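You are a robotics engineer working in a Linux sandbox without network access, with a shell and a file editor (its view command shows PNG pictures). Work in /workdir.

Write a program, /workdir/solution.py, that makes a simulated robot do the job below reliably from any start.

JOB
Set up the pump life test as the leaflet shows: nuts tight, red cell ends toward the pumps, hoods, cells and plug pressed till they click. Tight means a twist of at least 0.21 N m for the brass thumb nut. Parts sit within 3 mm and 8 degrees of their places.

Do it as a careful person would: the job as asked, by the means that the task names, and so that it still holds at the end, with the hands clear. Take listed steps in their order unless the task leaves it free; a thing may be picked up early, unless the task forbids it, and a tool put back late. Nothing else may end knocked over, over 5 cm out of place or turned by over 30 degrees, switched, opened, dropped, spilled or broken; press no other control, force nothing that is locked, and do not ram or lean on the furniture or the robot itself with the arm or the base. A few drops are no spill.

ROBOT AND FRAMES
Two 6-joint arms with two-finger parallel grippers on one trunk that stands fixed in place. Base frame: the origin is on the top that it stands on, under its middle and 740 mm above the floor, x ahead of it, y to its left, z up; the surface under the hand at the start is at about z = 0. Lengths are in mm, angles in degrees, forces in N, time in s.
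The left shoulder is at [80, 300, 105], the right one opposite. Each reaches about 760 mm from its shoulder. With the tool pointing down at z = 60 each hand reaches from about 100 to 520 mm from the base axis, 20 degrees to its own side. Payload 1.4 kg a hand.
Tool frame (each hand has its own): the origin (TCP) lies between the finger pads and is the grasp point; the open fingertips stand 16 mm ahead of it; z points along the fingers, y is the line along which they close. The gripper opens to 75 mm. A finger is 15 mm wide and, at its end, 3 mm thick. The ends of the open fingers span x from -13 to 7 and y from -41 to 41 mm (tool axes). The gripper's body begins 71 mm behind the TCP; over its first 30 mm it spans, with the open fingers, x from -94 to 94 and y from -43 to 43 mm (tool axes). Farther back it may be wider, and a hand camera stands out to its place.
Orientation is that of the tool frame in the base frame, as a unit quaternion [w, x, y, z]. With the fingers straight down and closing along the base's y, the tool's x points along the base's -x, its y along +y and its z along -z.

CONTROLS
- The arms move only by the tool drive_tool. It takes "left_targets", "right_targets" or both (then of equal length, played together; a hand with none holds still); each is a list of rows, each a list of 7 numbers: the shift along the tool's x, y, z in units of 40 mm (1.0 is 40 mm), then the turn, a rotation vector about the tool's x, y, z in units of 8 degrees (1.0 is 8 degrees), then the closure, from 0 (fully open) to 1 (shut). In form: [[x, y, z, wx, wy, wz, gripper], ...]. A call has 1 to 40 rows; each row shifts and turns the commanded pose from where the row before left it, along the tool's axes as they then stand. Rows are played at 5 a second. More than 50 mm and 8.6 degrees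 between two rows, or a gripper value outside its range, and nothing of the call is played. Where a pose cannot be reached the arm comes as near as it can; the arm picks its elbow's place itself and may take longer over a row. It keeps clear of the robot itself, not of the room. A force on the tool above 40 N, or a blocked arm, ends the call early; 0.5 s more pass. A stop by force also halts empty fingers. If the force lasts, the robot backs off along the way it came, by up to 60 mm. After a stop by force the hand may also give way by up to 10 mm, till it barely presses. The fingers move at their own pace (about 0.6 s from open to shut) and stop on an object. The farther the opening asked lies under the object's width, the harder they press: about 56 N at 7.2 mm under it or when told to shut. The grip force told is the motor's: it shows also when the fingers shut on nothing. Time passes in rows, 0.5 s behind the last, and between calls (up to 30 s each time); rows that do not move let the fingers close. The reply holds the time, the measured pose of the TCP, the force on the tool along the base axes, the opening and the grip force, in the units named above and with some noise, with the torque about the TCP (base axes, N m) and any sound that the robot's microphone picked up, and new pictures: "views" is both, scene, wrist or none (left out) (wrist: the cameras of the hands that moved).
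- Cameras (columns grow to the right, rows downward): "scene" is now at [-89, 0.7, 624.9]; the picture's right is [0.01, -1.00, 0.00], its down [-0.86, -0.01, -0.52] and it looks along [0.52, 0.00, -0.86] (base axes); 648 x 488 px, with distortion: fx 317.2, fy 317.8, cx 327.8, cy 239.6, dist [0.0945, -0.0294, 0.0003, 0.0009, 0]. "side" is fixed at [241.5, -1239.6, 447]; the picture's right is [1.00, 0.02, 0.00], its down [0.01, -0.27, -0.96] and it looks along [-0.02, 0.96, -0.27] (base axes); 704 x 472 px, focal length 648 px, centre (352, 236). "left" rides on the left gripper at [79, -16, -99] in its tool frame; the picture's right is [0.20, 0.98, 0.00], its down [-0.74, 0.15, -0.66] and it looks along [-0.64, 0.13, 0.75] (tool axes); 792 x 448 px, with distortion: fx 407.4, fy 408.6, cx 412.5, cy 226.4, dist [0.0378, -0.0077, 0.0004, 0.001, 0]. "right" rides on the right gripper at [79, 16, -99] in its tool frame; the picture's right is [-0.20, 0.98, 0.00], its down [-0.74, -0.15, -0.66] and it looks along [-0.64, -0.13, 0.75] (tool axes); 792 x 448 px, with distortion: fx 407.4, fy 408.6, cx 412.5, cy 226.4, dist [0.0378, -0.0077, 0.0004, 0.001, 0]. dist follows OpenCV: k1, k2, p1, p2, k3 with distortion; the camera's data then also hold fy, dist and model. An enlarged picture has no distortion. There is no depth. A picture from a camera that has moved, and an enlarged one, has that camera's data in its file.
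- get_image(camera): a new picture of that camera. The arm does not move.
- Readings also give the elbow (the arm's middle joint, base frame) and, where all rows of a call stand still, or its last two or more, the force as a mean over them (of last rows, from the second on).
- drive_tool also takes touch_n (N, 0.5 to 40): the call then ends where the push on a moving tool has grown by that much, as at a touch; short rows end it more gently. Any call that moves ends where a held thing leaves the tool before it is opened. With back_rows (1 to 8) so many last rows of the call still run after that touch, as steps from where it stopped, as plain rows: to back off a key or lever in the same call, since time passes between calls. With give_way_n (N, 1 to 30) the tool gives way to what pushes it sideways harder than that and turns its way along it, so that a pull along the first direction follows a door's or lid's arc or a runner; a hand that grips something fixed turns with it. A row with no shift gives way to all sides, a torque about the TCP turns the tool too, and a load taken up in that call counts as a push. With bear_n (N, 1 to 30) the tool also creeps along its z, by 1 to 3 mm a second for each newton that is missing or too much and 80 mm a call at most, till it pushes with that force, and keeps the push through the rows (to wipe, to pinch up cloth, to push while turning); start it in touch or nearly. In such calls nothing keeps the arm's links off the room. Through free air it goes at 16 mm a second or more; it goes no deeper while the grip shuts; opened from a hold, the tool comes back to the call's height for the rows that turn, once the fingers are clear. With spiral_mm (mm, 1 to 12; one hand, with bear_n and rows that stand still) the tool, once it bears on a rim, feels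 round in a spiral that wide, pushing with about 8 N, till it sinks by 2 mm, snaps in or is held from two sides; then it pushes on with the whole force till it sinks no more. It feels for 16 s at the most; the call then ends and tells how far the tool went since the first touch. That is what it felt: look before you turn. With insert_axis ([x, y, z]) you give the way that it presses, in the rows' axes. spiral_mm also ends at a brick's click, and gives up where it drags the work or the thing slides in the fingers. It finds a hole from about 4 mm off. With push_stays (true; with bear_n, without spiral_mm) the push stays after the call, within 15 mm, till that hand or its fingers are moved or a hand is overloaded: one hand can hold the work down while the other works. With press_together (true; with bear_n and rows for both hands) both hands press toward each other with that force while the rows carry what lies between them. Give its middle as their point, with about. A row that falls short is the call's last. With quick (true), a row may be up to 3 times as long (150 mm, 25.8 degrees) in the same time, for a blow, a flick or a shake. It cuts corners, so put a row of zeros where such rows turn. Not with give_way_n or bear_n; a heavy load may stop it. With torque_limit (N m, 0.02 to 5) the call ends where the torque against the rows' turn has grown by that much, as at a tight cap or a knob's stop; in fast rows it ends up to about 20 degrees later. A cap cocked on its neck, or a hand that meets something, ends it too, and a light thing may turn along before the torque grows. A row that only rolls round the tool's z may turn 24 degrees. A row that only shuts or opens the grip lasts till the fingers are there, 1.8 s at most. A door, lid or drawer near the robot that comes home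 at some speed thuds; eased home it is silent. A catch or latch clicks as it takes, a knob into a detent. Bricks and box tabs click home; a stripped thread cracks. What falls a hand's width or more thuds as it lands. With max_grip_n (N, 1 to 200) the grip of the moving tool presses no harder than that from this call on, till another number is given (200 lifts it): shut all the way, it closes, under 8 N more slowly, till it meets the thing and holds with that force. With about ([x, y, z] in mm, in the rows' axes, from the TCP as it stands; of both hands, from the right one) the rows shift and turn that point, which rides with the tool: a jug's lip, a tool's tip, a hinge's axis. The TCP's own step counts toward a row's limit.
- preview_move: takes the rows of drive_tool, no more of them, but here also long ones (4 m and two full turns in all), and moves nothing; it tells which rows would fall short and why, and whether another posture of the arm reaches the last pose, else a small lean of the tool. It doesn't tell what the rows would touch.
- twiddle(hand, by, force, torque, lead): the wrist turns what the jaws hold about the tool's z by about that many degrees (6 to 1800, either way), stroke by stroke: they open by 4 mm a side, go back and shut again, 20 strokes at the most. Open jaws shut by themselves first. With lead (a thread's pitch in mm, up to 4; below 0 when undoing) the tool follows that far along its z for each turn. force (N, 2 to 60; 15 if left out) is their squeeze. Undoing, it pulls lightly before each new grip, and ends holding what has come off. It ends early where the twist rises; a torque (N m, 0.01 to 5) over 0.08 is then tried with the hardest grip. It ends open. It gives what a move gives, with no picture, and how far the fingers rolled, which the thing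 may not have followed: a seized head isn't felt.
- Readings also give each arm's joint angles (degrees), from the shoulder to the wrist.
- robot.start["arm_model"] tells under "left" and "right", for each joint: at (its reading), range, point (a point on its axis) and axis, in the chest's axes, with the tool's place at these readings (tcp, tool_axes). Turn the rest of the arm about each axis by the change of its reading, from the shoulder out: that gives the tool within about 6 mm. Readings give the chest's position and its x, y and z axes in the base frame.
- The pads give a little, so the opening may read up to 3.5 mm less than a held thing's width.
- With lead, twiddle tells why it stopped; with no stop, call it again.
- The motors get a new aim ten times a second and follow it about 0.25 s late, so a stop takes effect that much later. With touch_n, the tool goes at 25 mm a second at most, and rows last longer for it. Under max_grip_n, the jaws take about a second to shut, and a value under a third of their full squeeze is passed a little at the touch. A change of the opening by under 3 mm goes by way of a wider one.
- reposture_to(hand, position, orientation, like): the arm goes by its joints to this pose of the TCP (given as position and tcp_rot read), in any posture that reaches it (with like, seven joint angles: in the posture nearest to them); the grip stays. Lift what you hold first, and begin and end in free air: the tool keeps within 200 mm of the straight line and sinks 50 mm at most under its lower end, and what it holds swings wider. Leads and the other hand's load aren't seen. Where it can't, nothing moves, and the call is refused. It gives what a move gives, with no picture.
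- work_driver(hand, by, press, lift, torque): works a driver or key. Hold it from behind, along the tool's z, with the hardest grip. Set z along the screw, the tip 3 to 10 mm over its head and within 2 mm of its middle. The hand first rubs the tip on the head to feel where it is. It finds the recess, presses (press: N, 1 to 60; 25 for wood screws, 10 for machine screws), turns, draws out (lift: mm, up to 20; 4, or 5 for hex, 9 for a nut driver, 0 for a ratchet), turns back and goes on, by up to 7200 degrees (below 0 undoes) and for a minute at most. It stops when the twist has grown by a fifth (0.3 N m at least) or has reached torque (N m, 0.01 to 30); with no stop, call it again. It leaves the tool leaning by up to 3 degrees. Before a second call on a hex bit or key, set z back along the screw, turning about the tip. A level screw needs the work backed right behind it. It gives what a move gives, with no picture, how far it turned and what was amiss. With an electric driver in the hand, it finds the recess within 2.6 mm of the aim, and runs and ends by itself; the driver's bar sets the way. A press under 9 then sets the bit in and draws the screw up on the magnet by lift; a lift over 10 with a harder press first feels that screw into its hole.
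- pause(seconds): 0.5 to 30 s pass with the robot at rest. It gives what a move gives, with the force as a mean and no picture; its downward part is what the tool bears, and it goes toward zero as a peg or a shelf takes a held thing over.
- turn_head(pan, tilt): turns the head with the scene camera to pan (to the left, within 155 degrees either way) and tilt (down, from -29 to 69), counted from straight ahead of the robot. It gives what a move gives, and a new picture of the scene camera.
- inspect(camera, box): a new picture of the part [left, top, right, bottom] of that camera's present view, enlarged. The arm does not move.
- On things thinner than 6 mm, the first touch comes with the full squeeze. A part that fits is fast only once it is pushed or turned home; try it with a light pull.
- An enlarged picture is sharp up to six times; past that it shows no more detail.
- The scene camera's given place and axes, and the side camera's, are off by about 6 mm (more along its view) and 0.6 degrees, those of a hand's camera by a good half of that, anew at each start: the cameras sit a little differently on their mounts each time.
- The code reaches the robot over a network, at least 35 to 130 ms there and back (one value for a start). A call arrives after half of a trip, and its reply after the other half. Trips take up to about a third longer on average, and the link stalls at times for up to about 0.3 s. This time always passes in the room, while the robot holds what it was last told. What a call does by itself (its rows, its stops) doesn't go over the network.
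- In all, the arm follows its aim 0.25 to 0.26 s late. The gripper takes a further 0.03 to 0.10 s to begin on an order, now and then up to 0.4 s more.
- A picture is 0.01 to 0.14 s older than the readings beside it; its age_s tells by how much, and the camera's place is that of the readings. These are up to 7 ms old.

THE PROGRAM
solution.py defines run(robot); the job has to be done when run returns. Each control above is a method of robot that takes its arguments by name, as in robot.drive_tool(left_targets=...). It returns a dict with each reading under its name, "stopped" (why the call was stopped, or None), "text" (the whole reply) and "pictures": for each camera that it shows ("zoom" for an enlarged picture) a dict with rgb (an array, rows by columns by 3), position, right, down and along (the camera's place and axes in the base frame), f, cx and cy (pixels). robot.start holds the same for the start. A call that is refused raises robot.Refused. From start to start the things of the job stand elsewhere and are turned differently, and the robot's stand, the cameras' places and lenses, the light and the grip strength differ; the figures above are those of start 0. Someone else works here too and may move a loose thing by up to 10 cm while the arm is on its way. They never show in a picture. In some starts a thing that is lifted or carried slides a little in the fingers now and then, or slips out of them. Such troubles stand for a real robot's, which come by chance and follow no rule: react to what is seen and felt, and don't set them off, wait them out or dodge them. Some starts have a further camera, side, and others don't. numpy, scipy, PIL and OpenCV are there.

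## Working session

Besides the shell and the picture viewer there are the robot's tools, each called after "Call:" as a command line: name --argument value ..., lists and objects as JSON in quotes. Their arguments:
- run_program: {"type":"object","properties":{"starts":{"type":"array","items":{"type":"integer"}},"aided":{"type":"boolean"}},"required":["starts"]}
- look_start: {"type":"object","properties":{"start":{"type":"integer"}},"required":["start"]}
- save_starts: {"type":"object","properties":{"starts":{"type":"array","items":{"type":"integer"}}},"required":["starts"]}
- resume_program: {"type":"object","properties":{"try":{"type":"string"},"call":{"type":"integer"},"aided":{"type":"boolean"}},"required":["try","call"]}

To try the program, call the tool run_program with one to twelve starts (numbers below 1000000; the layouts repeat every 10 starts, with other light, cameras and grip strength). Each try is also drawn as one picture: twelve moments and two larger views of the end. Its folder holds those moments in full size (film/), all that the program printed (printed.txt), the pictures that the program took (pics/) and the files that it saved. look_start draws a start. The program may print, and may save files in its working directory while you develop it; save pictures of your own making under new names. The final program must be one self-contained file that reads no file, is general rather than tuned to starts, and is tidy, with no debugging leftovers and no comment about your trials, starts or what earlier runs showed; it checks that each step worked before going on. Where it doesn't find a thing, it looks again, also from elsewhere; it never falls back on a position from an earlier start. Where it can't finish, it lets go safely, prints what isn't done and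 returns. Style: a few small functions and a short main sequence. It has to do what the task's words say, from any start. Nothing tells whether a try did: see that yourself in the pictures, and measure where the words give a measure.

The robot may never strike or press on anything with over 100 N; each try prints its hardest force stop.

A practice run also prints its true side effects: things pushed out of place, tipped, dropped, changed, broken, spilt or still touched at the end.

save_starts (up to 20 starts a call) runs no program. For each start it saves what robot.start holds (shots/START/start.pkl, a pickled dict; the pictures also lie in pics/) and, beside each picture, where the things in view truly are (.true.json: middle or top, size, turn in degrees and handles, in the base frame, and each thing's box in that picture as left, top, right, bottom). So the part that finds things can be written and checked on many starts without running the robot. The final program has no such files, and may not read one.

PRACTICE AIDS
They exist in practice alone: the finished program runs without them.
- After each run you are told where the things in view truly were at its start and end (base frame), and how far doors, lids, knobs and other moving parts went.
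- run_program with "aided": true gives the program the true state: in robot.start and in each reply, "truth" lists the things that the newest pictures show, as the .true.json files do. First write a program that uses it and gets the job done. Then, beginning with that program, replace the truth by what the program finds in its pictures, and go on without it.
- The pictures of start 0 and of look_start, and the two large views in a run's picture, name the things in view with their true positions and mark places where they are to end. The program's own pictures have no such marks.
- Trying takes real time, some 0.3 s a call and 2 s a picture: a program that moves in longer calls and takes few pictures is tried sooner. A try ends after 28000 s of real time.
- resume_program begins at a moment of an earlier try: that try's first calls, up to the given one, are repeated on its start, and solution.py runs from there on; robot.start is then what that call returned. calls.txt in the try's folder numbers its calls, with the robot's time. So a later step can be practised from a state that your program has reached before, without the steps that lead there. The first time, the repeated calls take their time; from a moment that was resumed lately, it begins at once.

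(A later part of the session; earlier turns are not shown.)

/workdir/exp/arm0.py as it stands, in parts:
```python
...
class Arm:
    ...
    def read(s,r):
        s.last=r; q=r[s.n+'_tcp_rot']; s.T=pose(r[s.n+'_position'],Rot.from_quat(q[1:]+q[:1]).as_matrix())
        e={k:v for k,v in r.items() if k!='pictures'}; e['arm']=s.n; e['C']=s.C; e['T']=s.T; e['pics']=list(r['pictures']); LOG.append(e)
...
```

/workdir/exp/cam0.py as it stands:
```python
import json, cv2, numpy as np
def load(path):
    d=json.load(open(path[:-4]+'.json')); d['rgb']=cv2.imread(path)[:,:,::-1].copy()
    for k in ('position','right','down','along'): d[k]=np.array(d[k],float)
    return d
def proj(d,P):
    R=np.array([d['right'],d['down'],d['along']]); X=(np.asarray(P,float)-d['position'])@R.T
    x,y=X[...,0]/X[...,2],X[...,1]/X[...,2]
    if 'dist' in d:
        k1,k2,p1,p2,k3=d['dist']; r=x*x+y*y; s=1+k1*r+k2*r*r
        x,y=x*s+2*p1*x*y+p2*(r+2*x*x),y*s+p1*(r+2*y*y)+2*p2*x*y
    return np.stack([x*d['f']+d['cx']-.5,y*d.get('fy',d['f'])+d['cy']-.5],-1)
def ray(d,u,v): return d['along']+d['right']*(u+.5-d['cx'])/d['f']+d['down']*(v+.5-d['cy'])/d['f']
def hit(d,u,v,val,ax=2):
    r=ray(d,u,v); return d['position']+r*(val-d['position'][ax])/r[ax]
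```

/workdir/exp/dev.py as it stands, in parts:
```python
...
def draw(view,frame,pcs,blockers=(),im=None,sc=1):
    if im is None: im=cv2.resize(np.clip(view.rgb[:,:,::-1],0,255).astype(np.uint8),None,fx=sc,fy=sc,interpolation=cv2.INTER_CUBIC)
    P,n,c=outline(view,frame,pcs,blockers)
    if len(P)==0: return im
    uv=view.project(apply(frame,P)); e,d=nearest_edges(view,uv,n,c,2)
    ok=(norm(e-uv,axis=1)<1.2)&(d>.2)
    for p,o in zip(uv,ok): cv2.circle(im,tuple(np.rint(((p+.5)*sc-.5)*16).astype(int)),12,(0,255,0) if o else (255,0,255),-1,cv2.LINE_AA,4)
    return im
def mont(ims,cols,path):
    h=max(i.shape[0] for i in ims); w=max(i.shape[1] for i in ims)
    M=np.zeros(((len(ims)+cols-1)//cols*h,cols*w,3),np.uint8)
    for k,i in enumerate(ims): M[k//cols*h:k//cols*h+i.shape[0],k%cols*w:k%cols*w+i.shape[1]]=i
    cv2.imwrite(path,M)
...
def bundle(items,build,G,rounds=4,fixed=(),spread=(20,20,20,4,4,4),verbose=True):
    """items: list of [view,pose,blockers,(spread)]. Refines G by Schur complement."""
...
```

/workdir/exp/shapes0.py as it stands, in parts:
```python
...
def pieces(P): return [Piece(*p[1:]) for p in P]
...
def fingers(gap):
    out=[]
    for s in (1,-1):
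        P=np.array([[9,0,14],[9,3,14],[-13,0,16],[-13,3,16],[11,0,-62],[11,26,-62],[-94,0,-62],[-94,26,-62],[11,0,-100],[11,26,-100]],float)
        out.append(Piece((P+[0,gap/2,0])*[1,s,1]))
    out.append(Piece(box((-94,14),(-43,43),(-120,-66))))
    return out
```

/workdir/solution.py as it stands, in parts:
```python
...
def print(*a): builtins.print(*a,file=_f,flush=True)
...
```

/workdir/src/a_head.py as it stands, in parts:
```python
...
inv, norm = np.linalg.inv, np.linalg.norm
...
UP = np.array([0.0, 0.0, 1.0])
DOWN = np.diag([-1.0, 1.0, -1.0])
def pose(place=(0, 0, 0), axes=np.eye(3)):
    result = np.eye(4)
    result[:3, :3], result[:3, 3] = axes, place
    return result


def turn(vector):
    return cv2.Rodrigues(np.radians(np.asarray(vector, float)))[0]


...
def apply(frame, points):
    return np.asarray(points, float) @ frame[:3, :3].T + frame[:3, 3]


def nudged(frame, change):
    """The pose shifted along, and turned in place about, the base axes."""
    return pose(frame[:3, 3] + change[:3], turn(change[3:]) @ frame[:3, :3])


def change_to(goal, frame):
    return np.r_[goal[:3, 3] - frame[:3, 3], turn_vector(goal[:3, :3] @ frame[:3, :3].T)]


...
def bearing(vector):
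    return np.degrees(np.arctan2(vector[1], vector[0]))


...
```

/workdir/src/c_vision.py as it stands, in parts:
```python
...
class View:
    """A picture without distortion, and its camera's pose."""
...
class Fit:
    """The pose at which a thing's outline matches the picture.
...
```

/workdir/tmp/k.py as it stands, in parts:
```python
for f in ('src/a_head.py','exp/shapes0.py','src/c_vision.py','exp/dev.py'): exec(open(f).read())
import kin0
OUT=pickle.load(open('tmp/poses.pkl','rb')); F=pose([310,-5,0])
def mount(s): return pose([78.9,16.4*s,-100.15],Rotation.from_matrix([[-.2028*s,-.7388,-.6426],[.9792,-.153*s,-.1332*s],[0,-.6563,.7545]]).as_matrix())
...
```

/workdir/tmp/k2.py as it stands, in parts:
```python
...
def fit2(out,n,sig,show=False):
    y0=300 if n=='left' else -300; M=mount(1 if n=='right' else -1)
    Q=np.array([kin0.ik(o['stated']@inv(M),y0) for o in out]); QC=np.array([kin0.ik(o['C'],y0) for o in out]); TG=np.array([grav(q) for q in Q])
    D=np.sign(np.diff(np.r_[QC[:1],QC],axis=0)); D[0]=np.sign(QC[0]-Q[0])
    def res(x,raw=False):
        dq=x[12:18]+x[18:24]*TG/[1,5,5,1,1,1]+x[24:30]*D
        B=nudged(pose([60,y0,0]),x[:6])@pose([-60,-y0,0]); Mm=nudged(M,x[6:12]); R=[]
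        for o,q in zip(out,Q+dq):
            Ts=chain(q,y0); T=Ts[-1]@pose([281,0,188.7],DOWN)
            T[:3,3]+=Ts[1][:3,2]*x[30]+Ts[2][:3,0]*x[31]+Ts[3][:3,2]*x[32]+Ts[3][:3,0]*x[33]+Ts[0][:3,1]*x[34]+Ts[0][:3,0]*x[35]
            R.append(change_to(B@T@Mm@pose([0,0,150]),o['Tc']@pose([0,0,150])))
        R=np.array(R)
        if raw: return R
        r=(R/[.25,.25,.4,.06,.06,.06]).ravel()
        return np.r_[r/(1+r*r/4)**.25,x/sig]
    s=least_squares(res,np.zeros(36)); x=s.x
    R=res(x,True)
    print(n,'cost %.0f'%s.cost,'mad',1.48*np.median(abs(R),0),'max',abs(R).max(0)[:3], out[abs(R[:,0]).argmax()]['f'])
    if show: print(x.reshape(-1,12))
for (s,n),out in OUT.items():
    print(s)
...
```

```bash
cd /workdir; sed -i 's/^    if show: print(x.reshape(-1,12))/    if show: print(x.reshape(-1,12))\n    return nudged(M,x[6:12])/' tmp/k2.py; cat > tmp/x.py <<'E'
exec(open('tmp/k2.py').read().split('for (s,n),out in OUT.items():')[0])
items=[]
for (s,n),out in OUT.items():
    M=fit2(out,n,np.r_[6,3,3,.3,1,.01,4,4,4,.4,.4,.4,[3]*6,[1]*6,[.2]*6,[.01]*6])
    d=load(out[0]['f']); d['rgb']=np.mean([load(o['f'])['rgb'] for o in out],0); v=View(d); v.pose=M
    items.append([v,np.eye(4),()])
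pickle.dump([(i[0].rgb,i[0].pose) for i in items],open('tmp/fing.pkl','wb'))
def tips(g):
    g=type('g',(),g); P=[]
    for s in (1,-1):
        p=np.array([[g.x0,g.i0,g.z0],[g.x0,g.o0,g.z0],[g.x1,g.i0,g.z1],[g.x1,g.o0,g.z1],[g.x2,g.i0,-8],[g.x2,g.o1,-8],[g.x3,g.i0,-8],[g.x3,g.o2,-8]])
        P.append(('tip',(p+[0,37.5,0])*[1,s,1],DARK,True))
        P.append(('up',(np.r_[box((-24,10),(-1,8),(-6,)),box((-70,11),(0,24),(-50,))]+[0,37.5,0])*[1,s,1],None,True))
    return P
g=bundle(items,tips,dict(x0=8,i0=0,z0=13,o0=2.5,x1=-1,z1=14,x2=8.5,o1=6,x3=-22,o2=4),6,spread=[.7,.7,.7,.1,.1,.1])
ims=[]
for v,T,_ in items:
    print(change_to(T,np.eye(4))); ims.append(draw(v,T,pieces(tips(g)),sc=2)[250:560,480:1240])
mont(ims,2,'tmp/a.png')
E
python3 tmp/x.py
```

```text
right cost 41 mad [0.22 0.14 0.27 0.03 0.03 0.03] max [0.51 0.52 0.95] runs/004_start0/pics/064_right.png
left cost 48 mad [0.28 0.18 0.31 0.05 0.04 0.05] max [0.53 0.4  1.02] runs/004_start0/pics/102_left.png
right cost 51 mad [0.2  0.08 0.22 0.05 0.04 0.04] max [0.55 0.34 1.44] runs/004_start8/pics/082_right.png
left cost 101 mad [0.22 0.24 0.29 0.05 0.04 0.04] max [5.71 2.4  4.16] runs/004_start8/pics/097_left.png
right cost 79 mad [0.22 0.21 0.34 0.04 0.03 0.04] max [1.11 1.51 2.03] runs/004_start16/pics/054_right.png
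left cost 108 mad [0.15 0.13 0.34 0.05 0.06 0.07] max [5.86 2.7  5.24] runs/004_start16/pics/097_left.png
{'x0': 7.97, 'i0': -0.09, 'z0': 12.85, 'o0': 2.62, 'x1': -3.04, 'z1': 13.06, 'x2': 8.1, 'o1': 6.3, 'x3': -21.57, 'o2': 4.0}
  tip 411 found 1.00 mean 0.02 sd 0.20
[-1.7   0.15  1.23 -0.02  0.01  0.03]
[-1.89 -0.21  1.5   0.02  0.01 -0.01]
[-1.6   0.1   0.48  0.01 -0.   -0.02]
[-1.8  -0.1   0.98 -0.02  0.    0.04]
[-1.71  0.32  1.3   0.03  0.   -0.03]
[-1.78 -0.53  1.35  0.12  0.   -0.14]
```

View /workdir/tmp/a.png

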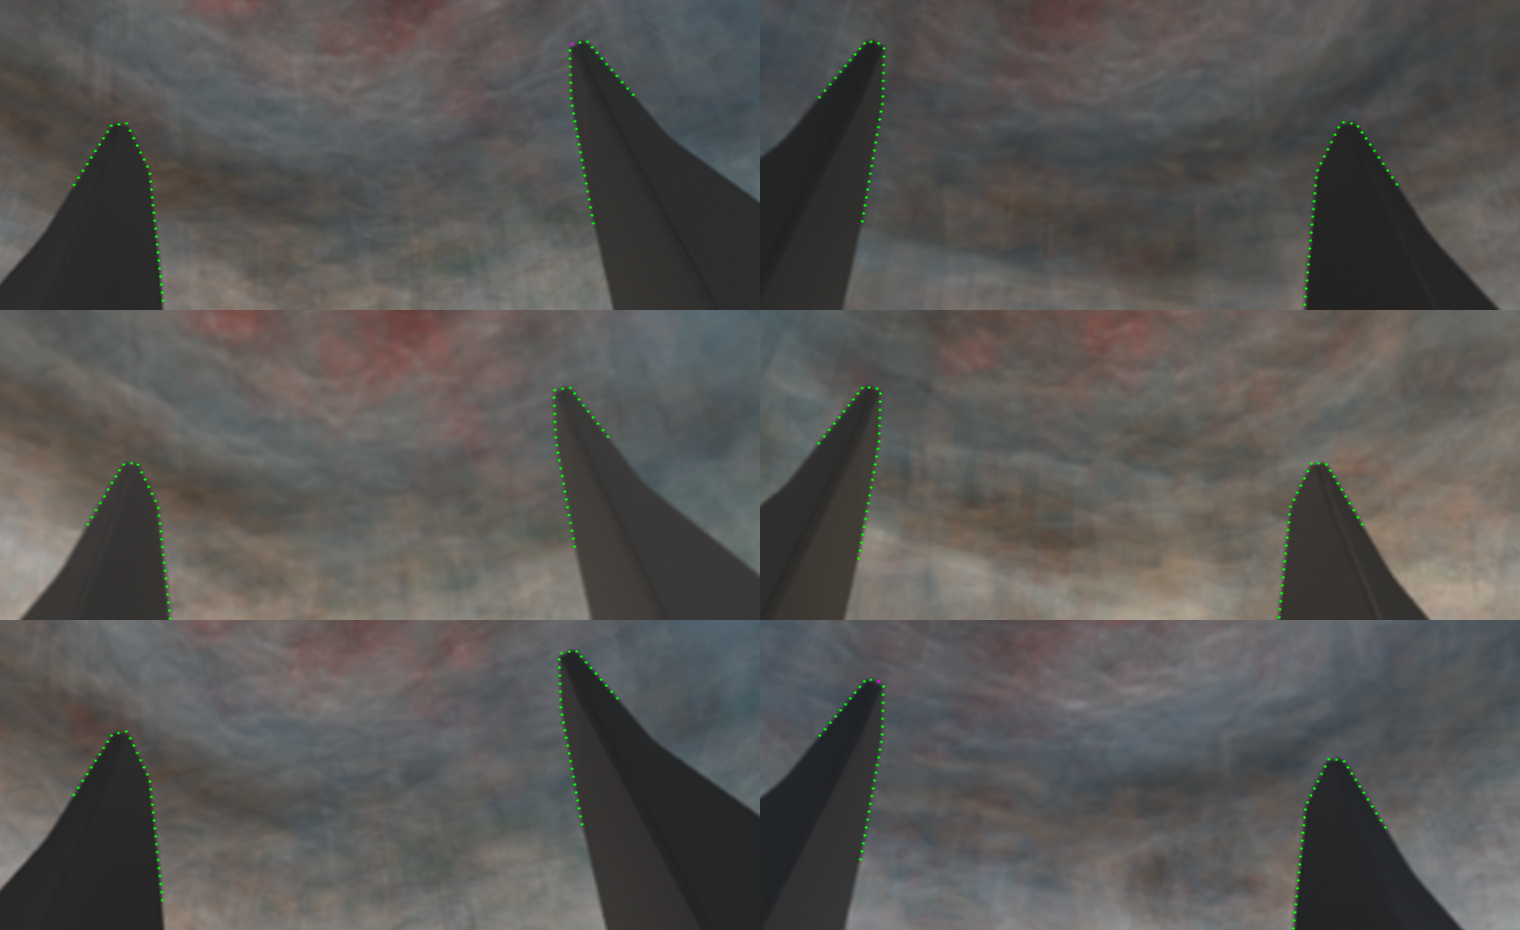

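```bash
cd /workdir; cat > src/b_shapes.py <<'E'
# ---------------------------------------------------------------- shapes

# Colour cues: weights on red, green and blue whose sum is larger inside an outline than outside.
LIGHT = np.array([0.5, 0.3, 0.2])
DARK = np.array([-0.1, -0.35, -0.55])
RED = np.array([0.7, -0.7, 0.0])
WARM = np.array([0.7, 0.0, -0.7])
GREEN = np.array([-0.7, 1.0, -0.5])
GREY = np.array([0.8, 0.0, -0.4])


class Piece:
    """A convex piece of a thing. With a cue its outline is looked for; if solid it blocks."""

    def __init__(self, points, cue=None, solid=True):
        self.points, self.cue = np.array(points, float), cue
        self.middle = self.points.mean(0)
        self.radius = norm(self.points - self.middle, axis=1).max()
        self.faces = np.unique(ConvexHull(self.points).equations.round(4), axis=0) if solid else None


def box(xs, ys, zs):
    return np.array(list(itertools.product(xs, ys, zs)), float)


def lathe(profile, x=0, y=0):
    """Points on upright circles, each given as (radius, height)."""
    angles = np.radians(np.arange(0, 360, 10))
    return np.concatenate([np.c_[x + r * np.cos(angles), y + r * np.sin(angles), np.full(36, z)]
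                           for r, z in profile])


# The fixture's frame lies under the middle of its plate, x from the cell holders to the pumps.
STATIONS, POSTS, PUMP_ROW, PIN = (75, 25, -25, -75), (124, -124), 40, (-40, -124)


def fixture_pieces():
    pieces = [Piece(box((-79.7, 79.9), (-149.8, 149.8), (0, 11.8)), GREY),
              Piece(lathe([(13, 12), (13, 14.6)], *PIN), DARK),
              Piece(lathe([(4.8, 14.6), (4.8, 23.6), (2.8, 25.6)], *PIN), WARM)]
    for y in STATIONS:
        sides = (y - 11, y + 11)
        pieces += [Piece(np.r_[box((-9.8, 1.8), sides, (12, 27.2)), box((-7.8, 1.8), sides, [29.2])], RED),
                   Piece(box((-67, -9.8), sides, (12, 14.6)), DARK),
                   Piece(box((-67, -63), sides, (12, 29)), DARK),
                   Piece(lathe([(21.3, 17.3)], PUMP_ROW, y), LIGHT, solid=False)]
        pieces += [Piece(box(xs, (y + 7.5 * s, y + 11 * s), (12, 25)))
                   for s in (1, -1) for xs in ((-67, -53), (-19, -9.8))]
    for y in POSTS:
        pieces += [Piece(lathe([(9, 12), (9, 80)], PUMP_ROW, y)),
                   Piece(lathe([(9, 80)], PUMP_ROW, y), GREY, solid=False),
                   Piece(lathe([(4, 80), (4, 103.5), (2.5, 105)], PUMP_ROW, y))]
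    return pieces


def finger_pieces(gap):
    """The fingers in the tool frame."""
    tip = np.r_[box((6.2, -4.8), (-0.1, 2.6), [14.1]), box([6.35], (-0.1, 6.3), [-6.85]),
                box([-23.3], (-0.1, 4), [-6.85])]
    rim = np.r_[box((7, -6), (-0.7, 3.5), [15]), box((7.5, -25), (-0.7, 7.5), [-7])]
    root = np.r_[box((8, -26), (-1, 8), [-5]), box((10, -80), (-1, 27), (-48, -80))]
    return [[Piece((points + [0, gap / 2, 0]) * [1, side, 1], cue) for side in (1, -1)]
            for points, cue in ((tip, DARK), (rim, None), (root, None))]


FIXTURE = fixture_pieces()


E
cat > src/d_kin.py <<'E'
# ---------------------------------------------------------------- kinematics

# Joints count from the upper arm upright, the forearm level and the fingers pointing down.
LIMITS = np.array([[-148, 148], [-88, 118], [-88, 85], [-178, -2], [-88, 88], [-118, 118]])
STIFFNESS = np.array([80, 80, 80, 10, 10, 10])  # N m per radian
WRIST = np.array([-44, 0, -166.3])  # in the tool frame


def skeleton(joints):
    """Shoulder, elbow, wrist motor and tool pose, counted from the arm's foot."""
    heading = turn(UP * joints[0])
    upper, fore, wrist = (heading @ turn([0, pitch, 0]) for pitch in np.cumsum(joints[1:4]))
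    shoulder = heading @ [20, 0, 105]
    elbow = shoulder + upper @ [0, 0, 264]
    centre = elbow + fore @ [245, 0, 60] + wrist @ [0, 0, -74]
    axes = wrist @ turn([joints[4], 0, 0]) @ turn(UP * joints[5]) @ DOWN
    return shoulder, elbow, centre + wrist @ [68, 0, 0], pose(centre - axes @ WRIST, axes)


def tool_pose(joints):
    return skeleton(joints)[3]


def joints_at(tool):
    """Inverse of tool_pose. A pose beyond reach gives an elbow beyond its limit."""
    x, y, z = apply(tool, WRIST)
    heading = bearing((x, y))
    m = turn(-UP * heading) @ tool[:3, :3] @ DOWN
    pitch, sway, roll = np.arctan2(m[0, 2], m[2, 2]), -np.arcsin(m[1, 2]), np.arctan2(m[1, 0], m[1, 1])
    out, up = np.hypot(x, y) - 20 + 74 * np.sin(pitch), z - 105 + 74 * np.cos(pitch)
    upper, fore, span = 264, np.hypot(245, 60), np.hypot(out, up)
    bend = np.arccos(np.clip((span ** 2 - upper ** 2 - fore ** 2) / (2 * upper * fore), -1, 1))
    shoulder = np.arctan2(out, up) - np.arctan2(fore * np.sin(bend), upper + fore * np.cos(bend))
    elbow = bend - np.arctan2(245, 60) if span < upper + fore - 12 else -np.pi
    return np.r_[heading, np.degrees([shoulder, elbow, pitch - shoulder - elbow, sway, roll])]


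def leeway(joints):
    return min((joints - LIMITS[:, 0]).min(), (LIMITS[:, 1] - joints).min())


def sag(joints):
    """How far the arm's own weight bends each joint beyond its reading."""
    shoulder, fore, pitch = np.radians(np.cumsum(joints[1:4]))
    sway = np.radians(joints[4])
    at_wrist = 0.15 * np.cos(pitch) - (1.02 + 0.51 * np.cos(sway)) * np.sin(pitch)
    at_elbow = at_wrist + 4.9 * np.cos(fore) + 1.4 * np.sin(fore)
    return np.array([0, 0.04 * (at_elbow + 8.4 * np.sin(shoulder)), 0.04 * at_elbow, 0.55 * at_wrist,
                     -0.46 * np.cos(pitch) * np.sin(sway), 0])


def lead_for(joints, point, force):
    """How far the aim must lead the soft joints to exert a force at a point of the tool."""
    here = apply(tool_pose(joints), point)
    levers = np.array([apply(tool_pose(joints + step), point) - here for step in np.eye(6) * 0.01])
    return np.degrees(levers / 1000 / np.radians(0.01) @ force / STIFFNESS)


class Calibration:
    """Where an arm truly is: errors of its foot, its camera's mount, its joint zeros and its sag."""

    USUAL = np.r_[15, 12, 3, 0.3, 1, 0.3, 5, 5, 5, 0.4, 0.4, 0.4, 1, 1, 1, 3, 3, 4, [0.25] * 6]

    def __init__(self, side):
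        self.stand = pose([60, 300 * side, 0])
        axes = [[0.2028 * side, -0.7388, -0.6426], [0.9792, 0.153 * side, 0.1332 * side], [0, -0.6563, 0.7545]]
        self.bracket = pose([78.9, -16.4 * side, -100.15], Rotation.from_matrix(axes).as_matrix())
        self.adopt(np.zeros(24))

    def adopt(self, errors):
        self.errors = errors
        self.foot, self.mount = nudged(self.stand, errors[:6]), nudged(self.bracket, errors[6:12])

    def bias(self, joints):
        return self.errors[12:18] + (1 + self.errors[18:]) * sag(joints)

    def tool(self, joints):
        return self.foot @ tool_pose(joints + self.bias(joints))

    def joints(self, tool):
        true = joints_at(inv(self.foot) @ tool)
        return true - self.bias(true - self.errors[12:18])

    def reading(self, view):
        """The joint readings that belong to a picture of the hand's camera."""
        return joints_at(inv(self.stand) @ view.stated @ inv(self.bracket))

    def solve(self, fixture, fits, fingers=None):
        """Fit the errors to sightings of the fixture and of the fingertips."""
        seen = [(self.reading(fit.view), inv(fit.view.pose) @ fit.pose,
                 np.linalg.cholesky(inv(4 * inv(fit.certainty) + np.diag([0.1] * 3 + [0.003] * 3))).T)
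                for fit in fits]

        def misses(errors):
            self.adopt(errors)
            parts = [errors / self.USUAL]
            for joints, relative, weight in seen:
                miss = weight @ change_to(self.tool(joints) @ self.mount @ relative, fixture)
                parts.append(miss / (1 + miss @ miss / 25) ** 0.25)
            if fingers:
                parts.append(4 * (self.mount @ inv(fingers.view.pose) @ fingers.pose)[:3, 3])
            return np.concatenate(parts)

        self.adopt(least_squares(misses, self.errors, x_scale=self.USUAL, max_nfev=25).x)


E
cat > tmp/x.py <<'E'
for f in ('src/a_head.py','src/b_shapes.py','src/c_vision.py','src/d_kin.py','exp/dev.py'): exec(open(f).read())
import time
F=pose([305,0,0],turn([0,0,.5]))
def calibrate(c,views):
    tips,rims,roots=finger_pieces(75)
    def sight(v,reach,rolls=(0,),depths=(0,)):
        tool=c.tool(c.reading(v)); v.pose=tool@c.mount
        gs=[v.pose@pose(UP*d,turn(UP*a))@inv(v.pose)@F for a in rolls for d in depths]
        return max((Fit(v,g,FIXTURE,[20,20,20,4,4,4],reach,[(tool,rims+roots)]) for g in gs),key=lambda f:f.support)
    fits=[]
    for v in views:
        fit=sight(v,25)
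        if fit.support<.65 or not fits: fit=sight(v,80,(-8,-4,0,4,8),(-12,0,12)); print('wide',end=' ')
        print('%.2f'%fit.support,end=' ')
        if fit.support>.65: fits.append(fit); c.solve(F,fits)
    fits=[f for f in (sight(v,10) for v in views) if f.support>.65]
    import copy; m=copy.copy(views[0]); m.rgb=np.mean([v.rgb for v in views],0); m.pose=c.mount
    fg=max((Fit(m,pose(c.mount[:3,2]*d),tips+roots,[6,6,6,.3,.3,.3],45) for d in (-6,0,6)),key=lambda f:f.support); print('fing',fg.support,fg.pose[:3,3])
    c.solve(F,fits,fg)
    return sight
for s in (0,8,16):
  for n,side in (('right',-1),('left',1)):
    views=[View(load(f)) for f in sorted(glob.glob(f'runs/004_start{s}/pics/*_{n}.png'))[1:-2]]
    c=Calibration(side); t=time.time(); sight=calibrate(c,views[:8]); print(time.time()-t,c.errors)
    fs=[sight(v,10) for v in views[8:]]; E=np.array([change_to(f.pose,F) for f in fs]); print(s,n,'mean',E.mean(0),'sd',E.std(0),'min sup',min(f.support for f in fs))
    if s==0 and n=='right':
        for r in pickle.load(open('runs/006_start0/log.pkl','rb')):
            if r['T'][2,3]<20.5 and r['right_ft_force'][2]<9: T=c.tool(joints_at(inv(c.stand)@r['T'])); print('touch',r['right_ft_force'][2],T[2,3],apply(T,[[6.2,0,14.1],[-4.8,0,14.1]])[:,2])
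E
time python3 tmp/x.py
```

```text
wide 0.81 0.88 0.86 0.91 0.86 0.85 0.85 0.87 fing 0.9769141216857586 [-2.18  0.44  1.66]
4.2702248096466064 [-7.74 -0.15 -0.4  -0.31 -0.75  0.03 -0.5  -0.63  0.19  0.03 -0.23 -0.1   0.37  0.34 -0.33 -1.45  0.29 -1.17  0.   -0.08 -0.03 -0.32 -0.01  0.  ]
0 right mean [ 0.29 -0.44 -0.36 -0.01  0.05 -0.08] sd [1.   0.76 0.45 0.11 0.07 0.15] min sup 0.8345329883977497
touch 1.8 17.240939827391514 [1.84 6.14]
touch 6.8 16.046059472918618 [0.64 4.97]
touch 3.1 16.19974146245384 [0.8 5.2]
touch 1.0 15.926499001057403 [1.65 1.97]
touch 5.1 14.63221702659571 [0.36 0.68]
touch 7.2 14.407089209933545 [0.15 0.44]
touch 7.6 14.446305419726285 [0.18 0.48]
touch 1.4 14.739776978809667 [0.48 0.78]
wide 0.89 0.77 0.90 0.88 0.85 0.92 0.86 0.86 fing 0.9220674522724625 [-0.34 -0.14  0.63]
4.308276414871216 [-4.37  0.46 -3.05  0.26 -0.83  0.02 -3.54 -1.47  3.33 -0.43  0.04  0.11  0.26 -0.2  -0.24  0.44 -0.16 -5.15  0.    0.12 -0.02 -0.13 -0.01  0.  ]
0 left mean [ 0.16  0.16 -0.35 -0.02  0.06  0.04] sd [0.76 0.64 0.53 0.07 0.1  0.13] min sup 0.8066747196968653
wide 0.82 0.87 0.84 0.88 0.84 0.91 0.86 0.84 fing 1.0 [-2.66  0.16  0.  ]
3.6676106452941895 [-8.01 -0.05 -0.15 -0.31 -0.44  0.03  8.34  1.5  -3.15 -0.01 -0.32 -0.04  0.29  0.18 -0.41 -1.28  0.2   0.31 -0.   -0.15 -0.01 -0.01  0.02  0.  ]
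8 right mean [ 0.23 -0.68 -0.39 -0.02  0.04 -0.06] sd [1.03 0.86 0.64 0.12 0.07 0.14] min sup 0.8095307786540429
wide 0.90 0.74 0.86 0.87 0.88 0.93 0.86 0.85 fing 0.9895158799754766 [-0.38 -0.11  0.4 ]
3.7697079181671143 [-18.01   3.5   -2.26   0.26  -1.31   0.03   5.62  -0.32   0.29  -0.28  -0.08  -0.07   0.34   0.13  -0.37  -3.25  -0.87  -1.67  -0.     0.1   -0.02  -0.07   0.01   0.  ]
8 left mean [-0.14  0.36 -0.45  0.03  0.09  0.02] sd [0.82 0.69 0.54 0.06 0.09 0.13] min sup 0.8114596071562445
wide 0.83 0.88 0.80 0.91 0.79 0.90 0.80 0.84 fing 1.0 [-2.47  0.39  1.29]
3.5656752586364746 [-14.46   0.64  -1.19  -0.31  -0.15   0.01  -0.56   0.04  -4.27  -0.04  -0.05  -0.12   0.14  -0.27  -0.48  -2.6    1.21   2.08  -0.    -0.13  -0.03  -0.2    0.03   0.  ]
16 right mean [ 0.18 -0.45 -0.57  0.01  0.08 -0.07] sd [1.01 0.81 0.57 0.11 0.1  0.15] min sup 0.7668693165976325
wide 0.83 0.71 0.82 0.82 0.82 0.90 0.81 0.77 fing 0.971830985915493 [-0.49 -0.82  1.31]
4.050154447555542 [-0.28 -0.36 -5.05  0.14 -0.62  0.03  1.15  0.04  2.31  0.15 -0.19  0.26  0.35 -0.44 -0.23  1.56  1.22  0.38 -0.    0.13 -0.01  0.02 -0.08  0.  ]
16 left mean [ 0.04  0.11 -0.28 -0.02  0.03  0.03] sd [0.74 0.54 0.52 0.08 0.09 0.13] min sup 0.772528422654946
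real	0m36.089s
user	0m33.872s
sys	0m1.652s
```

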